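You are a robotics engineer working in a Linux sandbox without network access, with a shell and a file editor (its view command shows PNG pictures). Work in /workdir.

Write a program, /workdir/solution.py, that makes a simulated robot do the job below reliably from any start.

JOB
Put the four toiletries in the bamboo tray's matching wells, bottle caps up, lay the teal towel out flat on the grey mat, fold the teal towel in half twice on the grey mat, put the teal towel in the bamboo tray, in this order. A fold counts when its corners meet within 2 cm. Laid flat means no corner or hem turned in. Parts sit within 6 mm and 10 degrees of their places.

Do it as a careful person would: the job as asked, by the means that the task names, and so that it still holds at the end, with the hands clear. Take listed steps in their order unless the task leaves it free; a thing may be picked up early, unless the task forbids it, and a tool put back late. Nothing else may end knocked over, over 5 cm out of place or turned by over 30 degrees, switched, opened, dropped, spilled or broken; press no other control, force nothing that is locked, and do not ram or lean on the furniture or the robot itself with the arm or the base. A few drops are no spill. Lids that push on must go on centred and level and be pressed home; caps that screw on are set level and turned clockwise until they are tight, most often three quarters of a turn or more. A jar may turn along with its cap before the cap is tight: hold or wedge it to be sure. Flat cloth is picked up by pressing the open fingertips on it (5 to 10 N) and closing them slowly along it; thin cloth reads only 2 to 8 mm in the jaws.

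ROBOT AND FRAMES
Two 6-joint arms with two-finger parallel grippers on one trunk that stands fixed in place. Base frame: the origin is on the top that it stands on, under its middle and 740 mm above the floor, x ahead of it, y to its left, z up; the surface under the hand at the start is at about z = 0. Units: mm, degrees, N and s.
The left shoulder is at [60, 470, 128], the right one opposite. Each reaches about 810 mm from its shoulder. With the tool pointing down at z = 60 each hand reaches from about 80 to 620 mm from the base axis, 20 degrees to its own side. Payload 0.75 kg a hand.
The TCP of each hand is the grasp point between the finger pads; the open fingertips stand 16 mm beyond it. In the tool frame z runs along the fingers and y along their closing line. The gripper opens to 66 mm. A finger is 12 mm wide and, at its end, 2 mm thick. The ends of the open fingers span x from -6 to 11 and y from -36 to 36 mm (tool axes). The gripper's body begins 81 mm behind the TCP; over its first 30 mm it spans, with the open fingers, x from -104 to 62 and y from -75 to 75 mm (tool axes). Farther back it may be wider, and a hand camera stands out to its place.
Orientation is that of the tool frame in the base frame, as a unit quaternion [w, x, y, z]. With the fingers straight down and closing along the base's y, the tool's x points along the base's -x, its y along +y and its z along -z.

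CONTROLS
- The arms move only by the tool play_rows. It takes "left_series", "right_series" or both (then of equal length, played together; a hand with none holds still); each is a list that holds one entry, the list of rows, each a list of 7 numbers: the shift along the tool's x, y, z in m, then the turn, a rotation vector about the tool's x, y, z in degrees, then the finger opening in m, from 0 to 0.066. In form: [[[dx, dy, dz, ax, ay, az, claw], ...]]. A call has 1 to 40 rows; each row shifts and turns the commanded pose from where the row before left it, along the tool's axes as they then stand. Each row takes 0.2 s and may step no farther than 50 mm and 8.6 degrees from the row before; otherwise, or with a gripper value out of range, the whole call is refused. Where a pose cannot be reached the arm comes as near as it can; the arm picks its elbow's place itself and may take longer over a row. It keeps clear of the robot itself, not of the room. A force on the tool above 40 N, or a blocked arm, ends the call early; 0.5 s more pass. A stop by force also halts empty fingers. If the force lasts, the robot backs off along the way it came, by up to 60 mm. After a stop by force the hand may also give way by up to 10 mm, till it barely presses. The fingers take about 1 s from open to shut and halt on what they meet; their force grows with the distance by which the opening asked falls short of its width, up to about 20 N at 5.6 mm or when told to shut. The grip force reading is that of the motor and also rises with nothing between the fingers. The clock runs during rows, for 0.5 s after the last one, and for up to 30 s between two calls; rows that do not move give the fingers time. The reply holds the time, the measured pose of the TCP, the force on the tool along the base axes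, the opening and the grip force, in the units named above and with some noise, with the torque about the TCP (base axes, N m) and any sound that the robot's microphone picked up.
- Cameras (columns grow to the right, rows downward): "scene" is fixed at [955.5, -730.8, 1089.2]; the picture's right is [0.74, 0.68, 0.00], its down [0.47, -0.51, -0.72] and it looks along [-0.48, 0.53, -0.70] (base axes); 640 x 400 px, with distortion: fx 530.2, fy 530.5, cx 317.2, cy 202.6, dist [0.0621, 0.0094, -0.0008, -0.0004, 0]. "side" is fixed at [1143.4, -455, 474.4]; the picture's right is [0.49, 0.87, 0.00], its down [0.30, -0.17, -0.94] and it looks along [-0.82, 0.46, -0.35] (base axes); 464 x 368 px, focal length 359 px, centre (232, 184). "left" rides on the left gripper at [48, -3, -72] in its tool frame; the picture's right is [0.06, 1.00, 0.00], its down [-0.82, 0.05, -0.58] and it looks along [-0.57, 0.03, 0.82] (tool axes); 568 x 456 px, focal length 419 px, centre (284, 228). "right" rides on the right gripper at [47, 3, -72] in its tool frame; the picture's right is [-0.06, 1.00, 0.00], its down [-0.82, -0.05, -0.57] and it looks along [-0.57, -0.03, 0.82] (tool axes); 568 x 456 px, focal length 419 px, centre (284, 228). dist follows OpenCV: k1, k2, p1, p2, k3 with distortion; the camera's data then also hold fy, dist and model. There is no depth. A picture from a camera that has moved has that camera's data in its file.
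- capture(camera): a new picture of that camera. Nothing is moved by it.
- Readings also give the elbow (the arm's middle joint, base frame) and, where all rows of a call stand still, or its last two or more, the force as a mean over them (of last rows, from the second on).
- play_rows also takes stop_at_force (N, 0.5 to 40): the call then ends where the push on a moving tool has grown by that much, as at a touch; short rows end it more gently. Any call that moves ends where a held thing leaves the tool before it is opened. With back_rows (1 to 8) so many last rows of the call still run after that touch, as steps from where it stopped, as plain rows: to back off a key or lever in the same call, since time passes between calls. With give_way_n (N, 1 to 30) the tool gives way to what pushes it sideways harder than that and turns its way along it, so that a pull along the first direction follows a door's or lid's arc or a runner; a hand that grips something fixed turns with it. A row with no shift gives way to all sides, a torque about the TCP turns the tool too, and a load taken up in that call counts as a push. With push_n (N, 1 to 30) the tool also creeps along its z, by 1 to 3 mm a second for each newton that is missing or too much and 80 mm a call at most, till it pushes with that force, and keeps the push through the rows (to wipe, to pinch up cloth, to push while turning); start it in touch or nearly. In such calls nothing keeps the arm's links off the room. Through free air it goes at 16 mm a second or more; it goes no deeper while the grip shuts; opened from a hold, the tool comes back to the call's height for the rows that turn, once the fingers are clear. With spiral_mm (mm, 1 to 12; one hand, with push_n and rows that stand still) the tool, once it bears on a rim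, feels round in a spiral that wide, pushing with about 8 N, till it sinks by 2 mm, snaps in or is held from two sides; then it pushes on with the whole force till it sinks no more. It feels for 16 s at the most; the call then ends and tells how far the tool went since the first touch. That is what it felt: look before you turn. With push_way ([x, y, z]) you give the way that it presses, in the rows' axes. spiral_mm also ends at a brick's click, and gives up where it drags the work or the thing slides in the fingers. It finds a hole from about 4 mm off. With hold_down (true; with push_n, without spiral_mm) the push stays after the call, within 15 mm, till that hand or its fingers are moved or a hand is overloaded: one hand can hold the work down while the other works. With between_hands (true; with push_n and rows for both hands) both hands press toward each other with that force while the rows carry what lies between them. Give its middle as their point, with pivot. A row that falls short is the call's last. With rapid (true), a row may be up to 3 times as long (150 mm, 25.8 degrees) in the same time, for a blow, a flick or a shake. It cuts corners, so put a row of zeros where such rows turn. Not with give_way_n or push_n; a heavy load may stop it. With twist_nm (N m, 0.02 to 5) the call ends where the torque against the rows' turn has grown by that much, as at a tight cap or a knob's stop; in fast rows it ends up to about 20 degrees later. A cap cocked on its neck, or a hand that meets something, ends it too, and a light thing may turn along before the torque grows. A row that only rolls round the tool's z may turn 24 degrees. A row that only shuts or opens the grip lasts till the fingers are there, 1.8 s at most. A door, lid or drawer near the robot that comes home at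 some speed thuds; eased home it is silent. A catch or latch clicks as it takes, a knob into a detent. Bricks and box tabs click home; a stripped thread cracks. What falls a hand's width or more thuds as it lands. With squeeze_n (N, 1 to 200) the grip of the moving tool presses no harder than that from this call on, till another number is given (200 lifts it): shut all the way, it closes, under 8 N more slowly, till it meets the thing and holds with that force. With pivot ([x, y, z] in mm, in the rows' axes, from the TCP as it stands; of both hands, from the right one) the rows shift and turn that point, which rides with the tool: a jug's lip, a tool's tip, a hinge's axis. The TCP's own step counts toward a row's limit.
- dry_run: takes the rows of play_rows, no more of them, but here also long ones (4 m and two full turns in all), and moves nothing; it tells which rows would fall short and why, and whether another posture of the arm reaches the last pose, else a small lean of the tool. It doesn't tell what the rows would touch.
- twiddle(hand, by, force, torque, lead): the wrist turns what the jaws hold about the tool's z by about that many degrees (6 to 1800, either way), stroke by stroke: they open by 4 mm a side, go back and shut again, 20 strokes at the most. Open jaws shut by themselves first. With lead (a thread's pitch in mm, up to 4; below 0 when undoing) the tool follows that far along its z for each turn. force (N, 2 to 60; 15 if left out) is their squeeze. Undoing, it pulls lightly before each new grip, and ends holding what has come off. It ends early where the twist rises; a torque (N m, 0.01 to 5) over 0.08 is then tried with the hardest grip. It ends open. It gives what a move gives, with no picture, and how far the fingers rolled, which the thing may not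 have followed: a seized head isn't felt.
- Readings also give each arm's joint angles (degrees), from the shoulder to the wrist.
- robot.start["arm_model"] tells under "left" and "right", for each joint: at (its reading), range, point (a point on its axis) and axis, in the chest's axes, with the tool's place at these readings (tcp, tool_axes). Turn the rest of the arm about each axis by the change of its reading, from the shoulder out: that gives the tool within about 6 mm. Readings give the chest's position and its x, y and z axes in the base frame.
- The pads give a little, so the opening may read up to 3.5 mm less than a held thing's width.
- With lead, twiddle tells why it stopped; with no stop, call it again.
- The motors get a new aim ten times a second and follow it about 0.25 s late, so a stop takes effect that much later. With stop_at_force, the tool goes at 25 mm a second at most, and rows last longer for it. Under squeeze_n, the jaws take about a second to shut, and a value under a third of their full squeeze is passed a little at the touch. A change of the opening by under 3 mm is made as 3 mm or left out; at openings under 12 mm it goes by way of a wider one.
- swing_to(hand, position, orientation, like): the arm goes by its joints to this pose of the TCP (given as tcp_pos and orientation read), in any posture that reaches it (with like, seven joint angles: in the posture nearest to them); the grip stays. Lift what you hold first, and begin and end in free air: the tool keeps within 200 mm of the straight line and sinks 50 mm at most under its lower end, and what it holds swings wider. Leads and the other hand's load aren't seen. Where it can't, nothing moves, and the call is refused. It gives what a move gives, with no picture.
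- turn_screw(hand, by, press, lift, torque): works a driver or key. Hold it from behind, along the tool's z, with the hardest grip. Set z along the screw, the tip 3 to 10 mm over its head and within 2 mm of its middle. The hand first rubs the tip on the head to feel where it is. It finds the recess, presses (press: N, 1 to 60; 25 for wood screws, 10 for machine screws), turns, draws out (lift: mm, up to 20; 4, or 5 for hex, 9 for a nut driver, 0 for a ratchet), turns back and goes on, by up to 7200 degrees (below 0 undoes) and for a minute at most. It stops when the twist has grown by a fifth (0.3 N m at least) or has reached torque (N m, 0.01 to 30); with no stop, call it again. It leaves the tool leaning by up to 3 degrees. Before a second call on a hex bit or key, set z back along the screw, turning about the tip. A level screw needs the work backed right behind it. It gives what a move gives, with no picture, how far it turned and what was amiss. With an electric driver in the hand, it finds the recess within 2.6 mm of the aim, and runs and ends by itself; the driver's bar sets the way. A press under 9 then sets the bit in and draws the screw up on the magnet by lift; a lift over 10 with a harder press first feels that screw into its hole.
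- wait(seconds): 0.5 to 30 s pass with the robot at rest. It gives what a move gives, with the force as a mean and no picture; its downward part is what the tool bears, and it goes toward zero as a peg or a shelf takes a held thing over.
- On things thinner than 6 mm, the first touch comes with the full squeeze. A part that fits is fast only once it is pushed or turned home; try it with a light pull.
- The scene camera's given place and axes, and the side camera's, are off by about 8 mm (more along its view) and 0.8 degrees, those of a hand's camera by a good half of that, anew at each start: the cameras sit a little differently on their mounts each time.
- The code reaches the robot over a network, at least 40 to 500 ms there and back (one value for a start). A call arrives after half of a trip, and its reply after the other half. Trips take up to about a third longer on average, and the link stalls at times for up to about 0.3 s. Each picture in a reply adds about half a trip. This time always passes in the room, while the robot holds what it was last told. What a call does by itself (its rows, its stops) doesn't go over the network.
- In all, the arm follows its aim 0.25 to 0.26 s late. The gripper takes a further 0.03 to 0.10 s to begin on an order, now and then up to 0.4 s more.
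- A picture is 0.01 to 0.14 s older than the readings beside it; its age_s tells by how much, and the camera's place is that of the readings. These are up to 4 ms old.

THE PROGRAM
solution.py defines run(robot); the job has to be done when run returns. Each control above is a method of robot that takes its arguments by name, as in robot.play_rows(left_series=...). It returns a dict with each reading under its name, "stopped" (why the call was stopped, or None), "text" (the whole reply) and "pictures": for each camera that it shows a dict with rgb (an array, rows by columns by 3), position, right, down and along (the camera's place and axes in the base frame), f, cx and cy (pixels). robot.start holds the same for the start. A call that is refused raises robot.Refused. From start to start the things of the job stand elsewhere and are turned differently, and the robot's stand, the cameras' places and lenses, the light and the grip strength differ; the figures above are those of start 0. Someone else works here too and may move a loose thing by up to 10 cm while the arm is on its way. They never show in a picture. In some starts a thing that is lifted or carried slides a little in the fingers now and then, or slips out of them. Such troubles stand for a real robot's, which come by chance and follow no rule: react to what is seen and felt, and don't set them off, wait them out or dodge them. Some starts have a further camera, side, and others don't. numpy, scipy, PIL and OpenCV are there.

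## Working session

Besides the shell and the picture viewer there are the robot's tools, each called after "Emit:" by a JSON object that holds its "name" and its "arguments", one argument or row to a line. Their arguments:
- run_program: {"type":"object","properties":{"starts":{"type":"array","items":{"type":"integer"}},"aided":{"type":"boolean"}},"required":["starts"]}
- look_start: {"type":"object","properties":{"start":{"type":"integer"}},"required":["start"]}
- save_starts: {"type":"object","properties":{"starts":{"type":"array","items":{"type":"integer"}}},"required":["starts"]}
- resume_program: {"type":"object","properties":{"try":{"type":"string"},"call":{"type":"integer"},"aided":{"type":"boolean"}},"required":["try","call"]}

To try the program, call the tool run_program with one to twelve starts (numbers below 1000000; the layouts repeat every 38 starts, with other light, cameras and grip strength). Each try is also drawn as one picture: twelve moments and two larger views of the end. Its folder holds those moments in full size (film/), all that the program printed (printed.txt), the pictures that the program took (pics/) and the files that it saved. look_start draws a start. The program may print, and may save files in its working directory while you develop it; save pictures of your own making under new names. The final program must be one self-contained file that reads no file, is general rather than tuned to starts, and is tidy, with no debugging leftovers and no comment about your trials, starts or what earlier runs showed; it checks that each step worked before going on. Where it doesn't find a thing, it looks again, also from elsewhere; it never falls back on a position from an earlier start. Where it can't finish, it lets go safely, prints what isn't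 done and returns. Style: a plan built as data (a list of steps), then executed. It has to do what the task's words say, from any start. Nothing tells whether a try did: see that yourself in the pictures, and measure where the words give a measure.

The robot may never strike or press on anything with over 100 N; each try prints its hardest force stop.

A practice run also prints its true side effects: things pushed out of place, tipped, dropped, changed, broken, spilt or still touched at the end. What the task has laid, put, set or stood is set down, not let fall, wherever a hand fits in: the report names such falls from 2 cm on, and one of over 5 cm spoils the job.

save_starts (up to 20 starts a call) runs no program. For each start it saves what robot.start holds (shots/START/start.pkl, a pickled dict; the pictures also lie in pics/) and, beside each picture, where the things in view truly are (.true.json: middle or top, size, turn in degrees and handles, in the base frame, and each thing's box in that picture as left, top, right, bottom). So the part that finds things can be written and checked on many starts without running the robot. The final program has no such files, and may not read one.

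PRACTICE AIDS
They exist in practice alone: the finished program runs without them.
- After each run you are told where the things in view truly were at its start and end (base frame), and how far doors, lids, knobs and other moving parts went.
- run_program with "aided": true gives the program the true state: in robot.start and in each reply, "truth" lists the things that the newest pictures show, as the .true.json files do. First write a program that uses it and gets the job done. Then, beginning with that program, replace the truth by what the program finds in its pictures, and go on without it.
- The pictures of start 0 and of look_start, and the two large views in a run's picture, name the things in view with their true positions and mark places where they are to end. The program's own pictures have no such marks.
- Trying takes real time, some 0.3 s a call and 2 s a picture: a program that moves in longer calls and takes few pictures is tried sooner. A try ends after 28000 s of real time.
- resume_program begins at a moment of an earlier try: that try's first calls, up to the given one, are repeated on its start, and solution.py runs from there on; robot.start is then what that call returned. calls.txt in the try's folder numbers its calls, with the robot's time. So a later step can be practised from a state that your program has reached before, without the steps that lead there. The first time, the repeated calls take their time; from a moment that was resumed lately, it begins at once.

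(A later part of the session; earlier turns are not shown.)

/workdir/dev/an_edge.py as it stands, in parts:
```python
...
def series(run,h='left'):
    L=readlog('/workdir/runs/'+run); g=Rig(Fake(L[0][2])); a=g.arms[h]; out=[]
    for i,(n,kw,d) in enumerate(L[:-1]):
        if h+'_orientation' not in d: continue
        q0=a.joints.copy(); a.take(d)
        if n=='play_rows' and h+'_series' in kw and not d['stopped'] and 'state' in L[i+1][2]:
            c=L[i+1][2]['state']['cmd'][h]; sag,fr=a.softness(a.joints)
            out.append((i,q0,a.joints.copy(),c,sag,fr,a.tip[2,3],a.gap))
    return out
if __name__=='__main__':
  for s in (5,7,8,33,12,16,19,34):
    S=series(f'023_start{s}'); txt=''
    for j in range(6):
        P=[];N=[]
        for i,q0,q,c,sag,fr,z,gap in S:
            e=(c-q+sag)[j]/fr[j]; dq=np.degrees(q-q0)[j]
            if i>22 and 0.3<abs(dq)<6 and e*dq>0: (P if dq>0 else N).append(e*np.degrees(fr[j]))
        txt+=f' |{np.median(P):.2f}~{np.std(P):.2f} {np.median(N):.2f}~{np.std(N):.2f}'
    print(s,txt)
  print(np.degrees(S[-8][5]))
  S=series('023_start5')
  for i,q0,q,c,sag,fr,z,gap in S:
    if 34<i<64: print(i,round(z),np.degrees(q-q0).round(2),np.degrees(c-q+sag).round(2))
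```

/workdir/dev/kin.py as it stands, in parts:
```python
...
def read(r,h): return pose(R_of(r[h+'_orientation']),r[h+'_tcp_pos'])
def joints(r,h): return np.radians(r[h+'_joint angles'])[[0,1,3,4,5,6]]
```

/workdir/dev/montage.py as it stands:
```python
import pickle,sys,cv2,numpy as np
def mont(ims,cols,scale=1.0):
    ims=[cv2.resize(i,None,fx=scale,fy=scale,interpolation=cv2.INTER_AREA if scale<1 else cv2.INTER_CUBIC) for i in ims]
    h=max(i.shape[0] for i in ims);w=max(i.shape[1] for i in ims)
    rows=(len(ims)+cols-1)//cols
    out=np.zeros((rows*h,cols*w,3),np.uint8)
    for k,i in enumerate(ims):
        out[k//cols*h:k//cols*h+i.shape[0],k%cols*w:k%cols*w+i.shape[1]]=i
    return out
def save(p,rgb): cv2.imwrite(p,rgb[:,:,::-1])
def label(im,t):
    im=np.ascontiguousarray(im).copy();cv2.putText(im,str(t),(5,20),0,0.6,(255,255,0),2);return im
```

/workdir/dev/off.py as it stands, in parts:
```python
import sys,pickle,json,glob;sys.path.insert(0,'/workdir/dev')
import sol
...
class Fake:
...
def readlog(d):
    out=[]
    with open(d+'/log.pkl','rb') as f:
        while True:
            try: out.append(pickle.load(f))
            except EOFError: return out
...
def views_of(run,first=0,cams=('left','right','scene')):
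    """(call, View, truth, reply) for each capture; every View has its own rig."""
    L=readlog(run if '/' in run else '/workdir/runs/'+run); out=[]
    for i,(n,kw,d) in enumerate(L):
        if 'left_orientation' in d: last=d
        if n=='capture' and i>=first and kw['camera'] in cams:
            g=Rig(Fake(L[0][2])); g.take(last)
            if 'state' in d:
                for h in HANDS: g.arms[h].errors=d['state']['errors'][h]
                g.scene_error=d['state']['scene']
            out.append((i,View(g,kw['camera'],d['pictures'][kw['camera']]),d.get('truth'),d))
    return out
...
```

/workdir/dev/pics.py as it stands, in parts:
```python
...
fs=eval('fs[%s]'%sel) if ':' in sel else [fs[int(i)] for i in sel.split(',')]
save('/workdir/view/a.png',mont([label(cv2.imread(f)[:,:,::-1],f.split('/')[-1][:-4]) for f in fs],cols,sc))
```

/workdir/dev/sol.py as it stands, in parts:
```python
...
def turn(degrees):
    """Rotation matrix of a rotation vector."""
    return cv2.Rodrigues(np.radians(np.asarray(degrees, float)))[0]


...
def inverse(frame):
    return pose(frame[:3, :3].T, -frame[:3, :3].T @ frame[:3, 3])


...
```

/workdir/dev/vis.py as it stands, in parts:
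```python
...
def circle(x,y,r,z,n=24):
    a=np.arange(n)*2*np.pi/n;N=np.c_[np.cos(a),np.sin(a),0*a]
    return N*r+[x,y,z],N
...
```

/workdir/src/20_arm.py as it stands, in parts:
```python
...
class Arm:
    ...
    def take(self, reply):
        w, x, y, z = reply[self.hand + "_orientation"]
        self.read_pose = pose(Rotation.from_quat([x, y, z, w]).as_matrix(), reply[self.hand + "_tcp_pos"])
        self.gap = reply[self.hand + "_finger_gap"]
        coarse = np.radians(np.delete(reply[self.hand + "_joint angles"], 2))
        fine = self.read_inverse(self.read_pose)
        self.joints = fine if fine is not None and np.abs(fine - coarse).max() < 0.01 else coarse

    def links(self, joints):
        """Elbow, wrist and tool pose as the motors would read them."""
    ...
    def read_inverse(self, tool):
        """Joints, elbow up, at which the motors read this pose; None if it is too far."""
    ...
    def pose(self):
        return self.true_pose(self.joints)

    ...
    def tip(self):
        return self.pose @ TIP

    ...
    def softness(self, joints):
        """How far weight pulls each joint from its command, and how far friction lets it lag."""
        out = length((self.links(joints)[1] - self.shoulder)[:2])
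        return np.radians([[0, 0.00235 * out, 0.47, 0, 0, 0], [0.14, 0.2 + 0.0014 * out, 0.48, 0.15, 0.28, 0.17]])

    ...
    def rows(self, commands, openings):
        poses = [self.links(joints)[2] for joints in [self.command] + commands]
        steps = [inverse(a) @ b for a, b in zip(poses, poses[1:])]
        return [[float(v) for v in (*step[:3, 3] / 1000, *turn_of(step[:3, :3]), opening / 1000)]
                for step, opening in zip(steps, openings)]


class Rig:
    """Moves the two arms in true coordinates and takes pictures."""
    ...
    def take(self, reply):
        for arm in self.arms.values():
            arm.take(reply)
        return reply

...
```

```bash
cd /workdir && cat > dev/an_edge2.py <<'E'
import sys; sys.path.insert(0,'/workdir/dev')
from off import *
def series(run,h='left'):
    L=readlog('/workdir/runs/'+run); g=Rig(Fake(L[0][2])); a=g.arms[h]; out=[]; prev=None
    for i,(n,kw,d) in enumerate(L[:-1]):
        if h+'_orientation' not in d: continue
        q0=a.joints.copy(); a.take(d)
        if n=='play_rows' and h+'_series' in kw and not d['stopped'] and 'state' in L[i+1][2]:
            c=L[i+1][2]['state']['cmd'][h]; rows=kw[h+'_series'][0]
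            T=a.links(c)[2]; cs=[c]
            for r in rows[::-1]:
                T=T@inverse(pose(turn(r[3:6]),np.array(r[:3])*1000)); q=a.read_inverse(T); cs.append(q if q is not None else cs[-1])
            out.append((i,q0,a.joints.copy(),np.array(cs[::-1]),*a.softness(a.joints),a.tip[2,3],a.gap,np.array([a.links(a.joints+1e-4*e)[2][:3,3]-a.links(a.joints)[2][:3,3] for e in np.eye(6)]).T*1e4))
    return out
import matplotlib; matplotlib.use('Agg'); import matplotlib.pyplot as plt
fig,ax=plt.subplots(4,4,figsize=(16,11))
for r,s in enumerate((5,8,16,34)):
    S=series(f'023_start{s}')
    for c,j in enumerate((0,1,2,4)):
        X=[];Y=[];C=[]
        for i,q0,q,cs,sag,fr,z,gap,J in S:
            d=np.diff(cs[:,j]); nz=np.nonzero(np.abs(d)>1e-5)[0]
            if len(nz)==0 or z<26: continue
            sg=np.sign(d[nz[-1]]); k=nz[-1]
            while k>0 and d[k-1]*sg>=-1e-5: k-=1
            X.append(np.degrees(cs[-1,j]-cs[k,j])); Y.append(np.degrees(cs[-1]-q+sag)[j]); C.append(i)
        ax[r,c].scatter(X,Y,c=C,s=14); ax[r,c].set_xscale('symlog',linthresh=1); ax[r,c].grid(); ax[r,c].set_title(f'{s} q{j+1}')
plt.tight_layout(); plt.savefig('/workdir/view/a.png',dpi=90)
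E
python3 dev/an_edge2.py 2>&1 | tail -3
```

```text
    import matplotlib; matplotlib.use('Agg'); import matplotlib.pyplot as plt
    ^^^^^^^^^^^^^^^^^
ModuleNotFoundError: No module named 'matplotlib'
```

View /workdir/view/a.png

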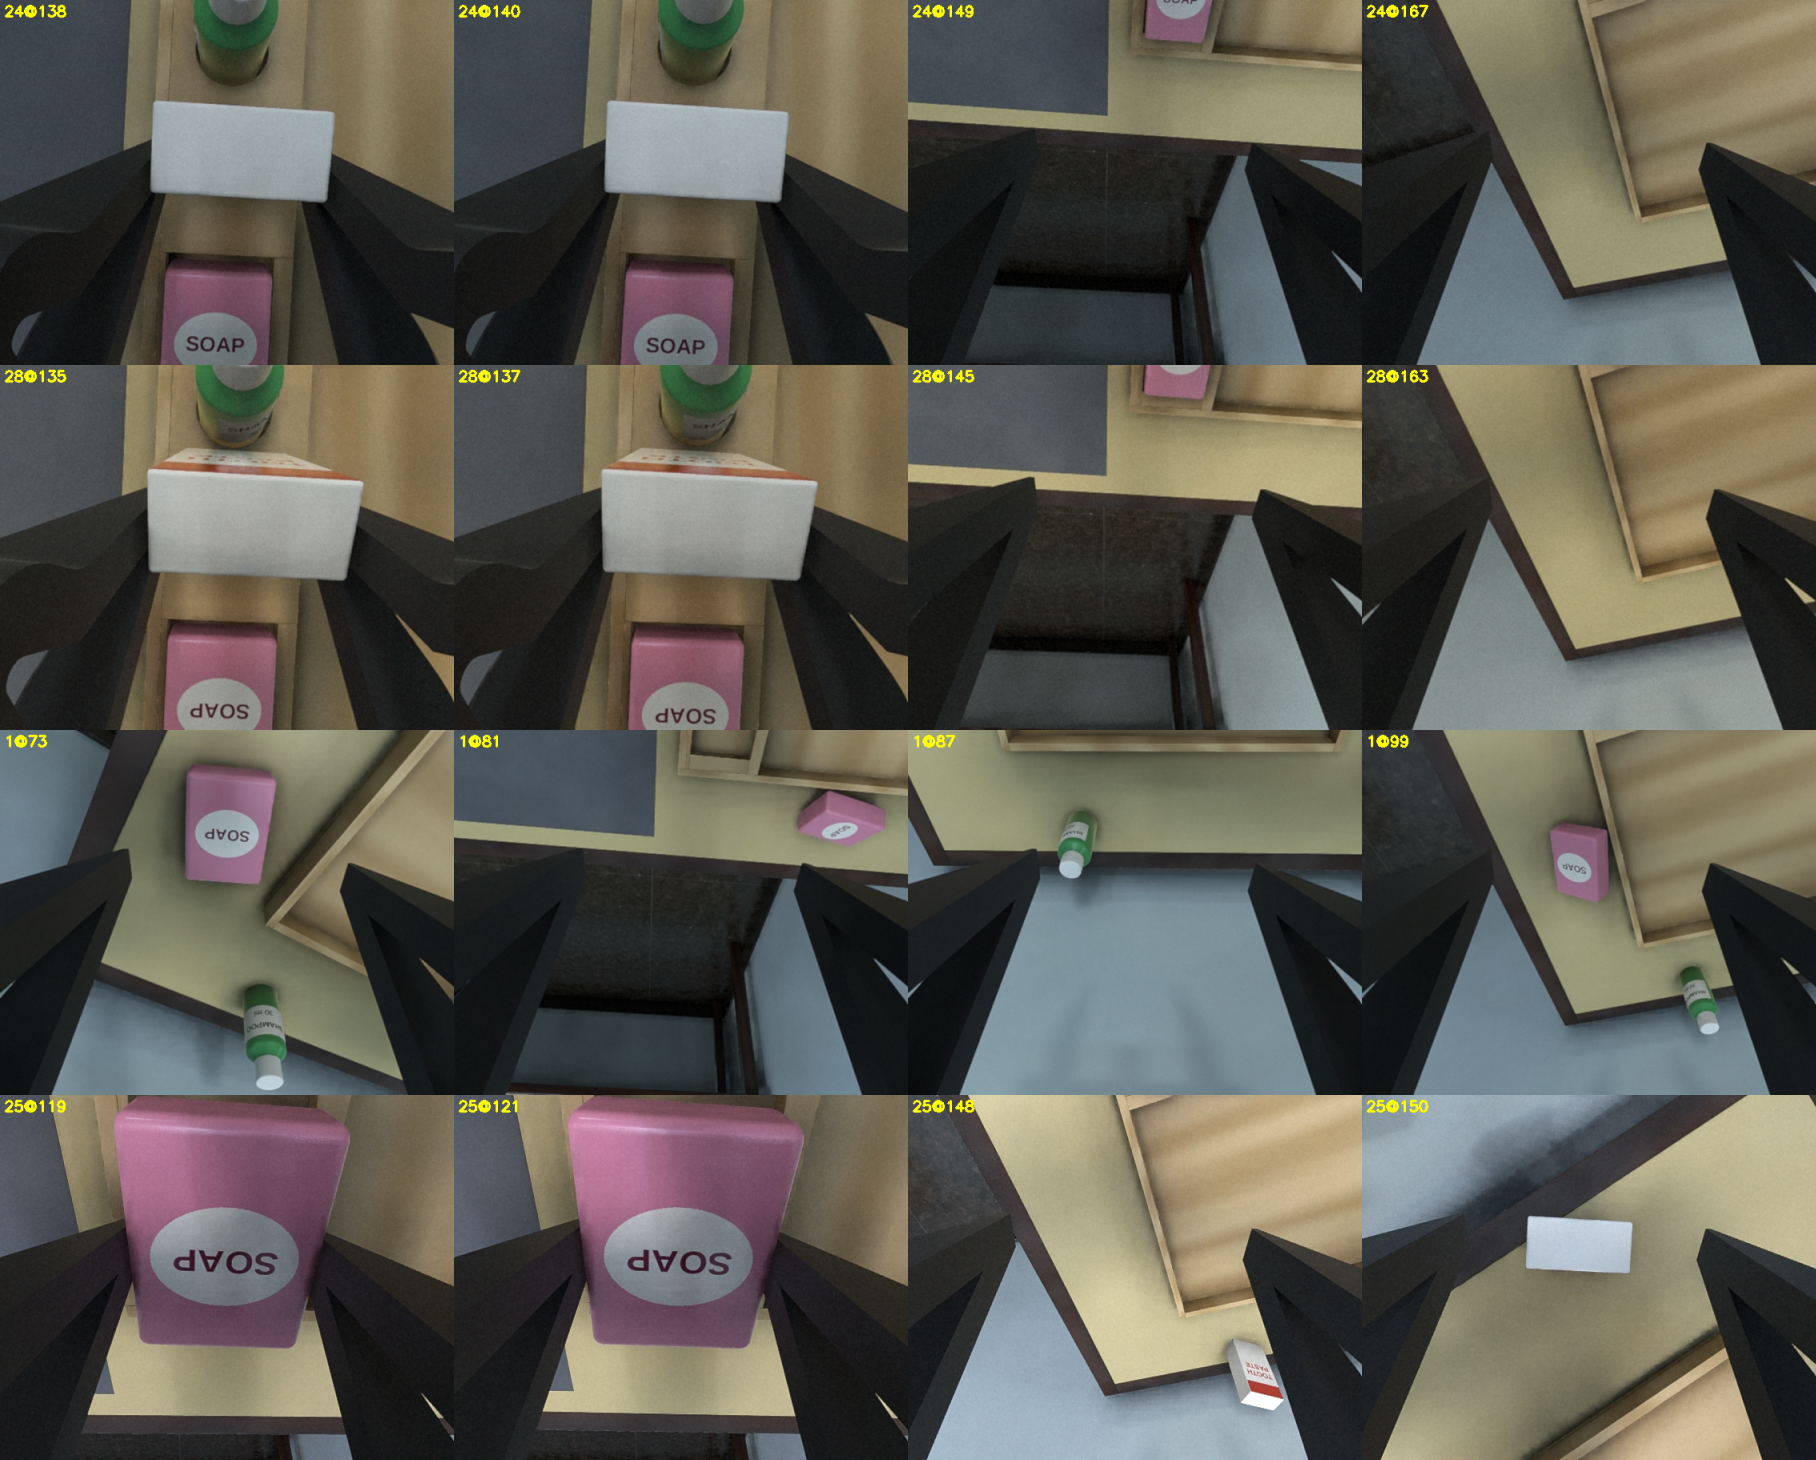

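```bash
cd /workdir && python3 - <<'E'
s=open('dev/an_edge2.py').read()
a=s.index('import matplotlib')
s=s[:a]+'''if __name__=='__main__':
  ims=[]
  for r,s in enumerate((5,8,16,34)):
    S=series(f'023_start{s}')
    for c,j in enumerate((0,1,2,4)):
        im=np.full((220,340,3),255,np.uint8); cv2.line(im,(170,0),(170,220),(180,180,180)); 
        for y in (-1,-.5,0,.5,1): cv2.line(im,(0,int(110-y*90)),(340,int(110-y*90)),(200,200,200))
        for x in (-10,-1,1,10): cv2.line(im,(int(170+np.arcsinh(x*2)*32),0),(int(170+np.arcsinh(x*2)*32),220),(220,220,220))
        for i,q0,q,cs,sag,fr,z,gap,J in S:
            d=np.diff(cs[:,j]); nz=np.nonzero(np.abs(d)>1e-5)[0]
            if len(nz)==0 or z<26: continue
            sg=np.sign(d[nz[-1]]); k=nz[-1]
            while k>0 and d[k-1]*sg>=-1e-5: k-=1
            x=np.degrees(cs[-1,j]-cs[k,j]); y=np.degrees(cs[-1]-q+sag)[j]
            cv2.circle(im,(int(170+np.arcsinh(x*2)*32),int(110-y*90)),2,(255,0,0) if gap<50 else (0,0,255),-1)
        ims.append(label(im,f'{s} q{j+1}'))
  save('/workdir/view/a.png',mont(ims,4,1))
'''
open('dev/an_edge2.py','w').write(s)
E
rm view/a.png; python3 dev/an_edge2.py 2>&1 | tail -3
```

```text
(no output)
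```

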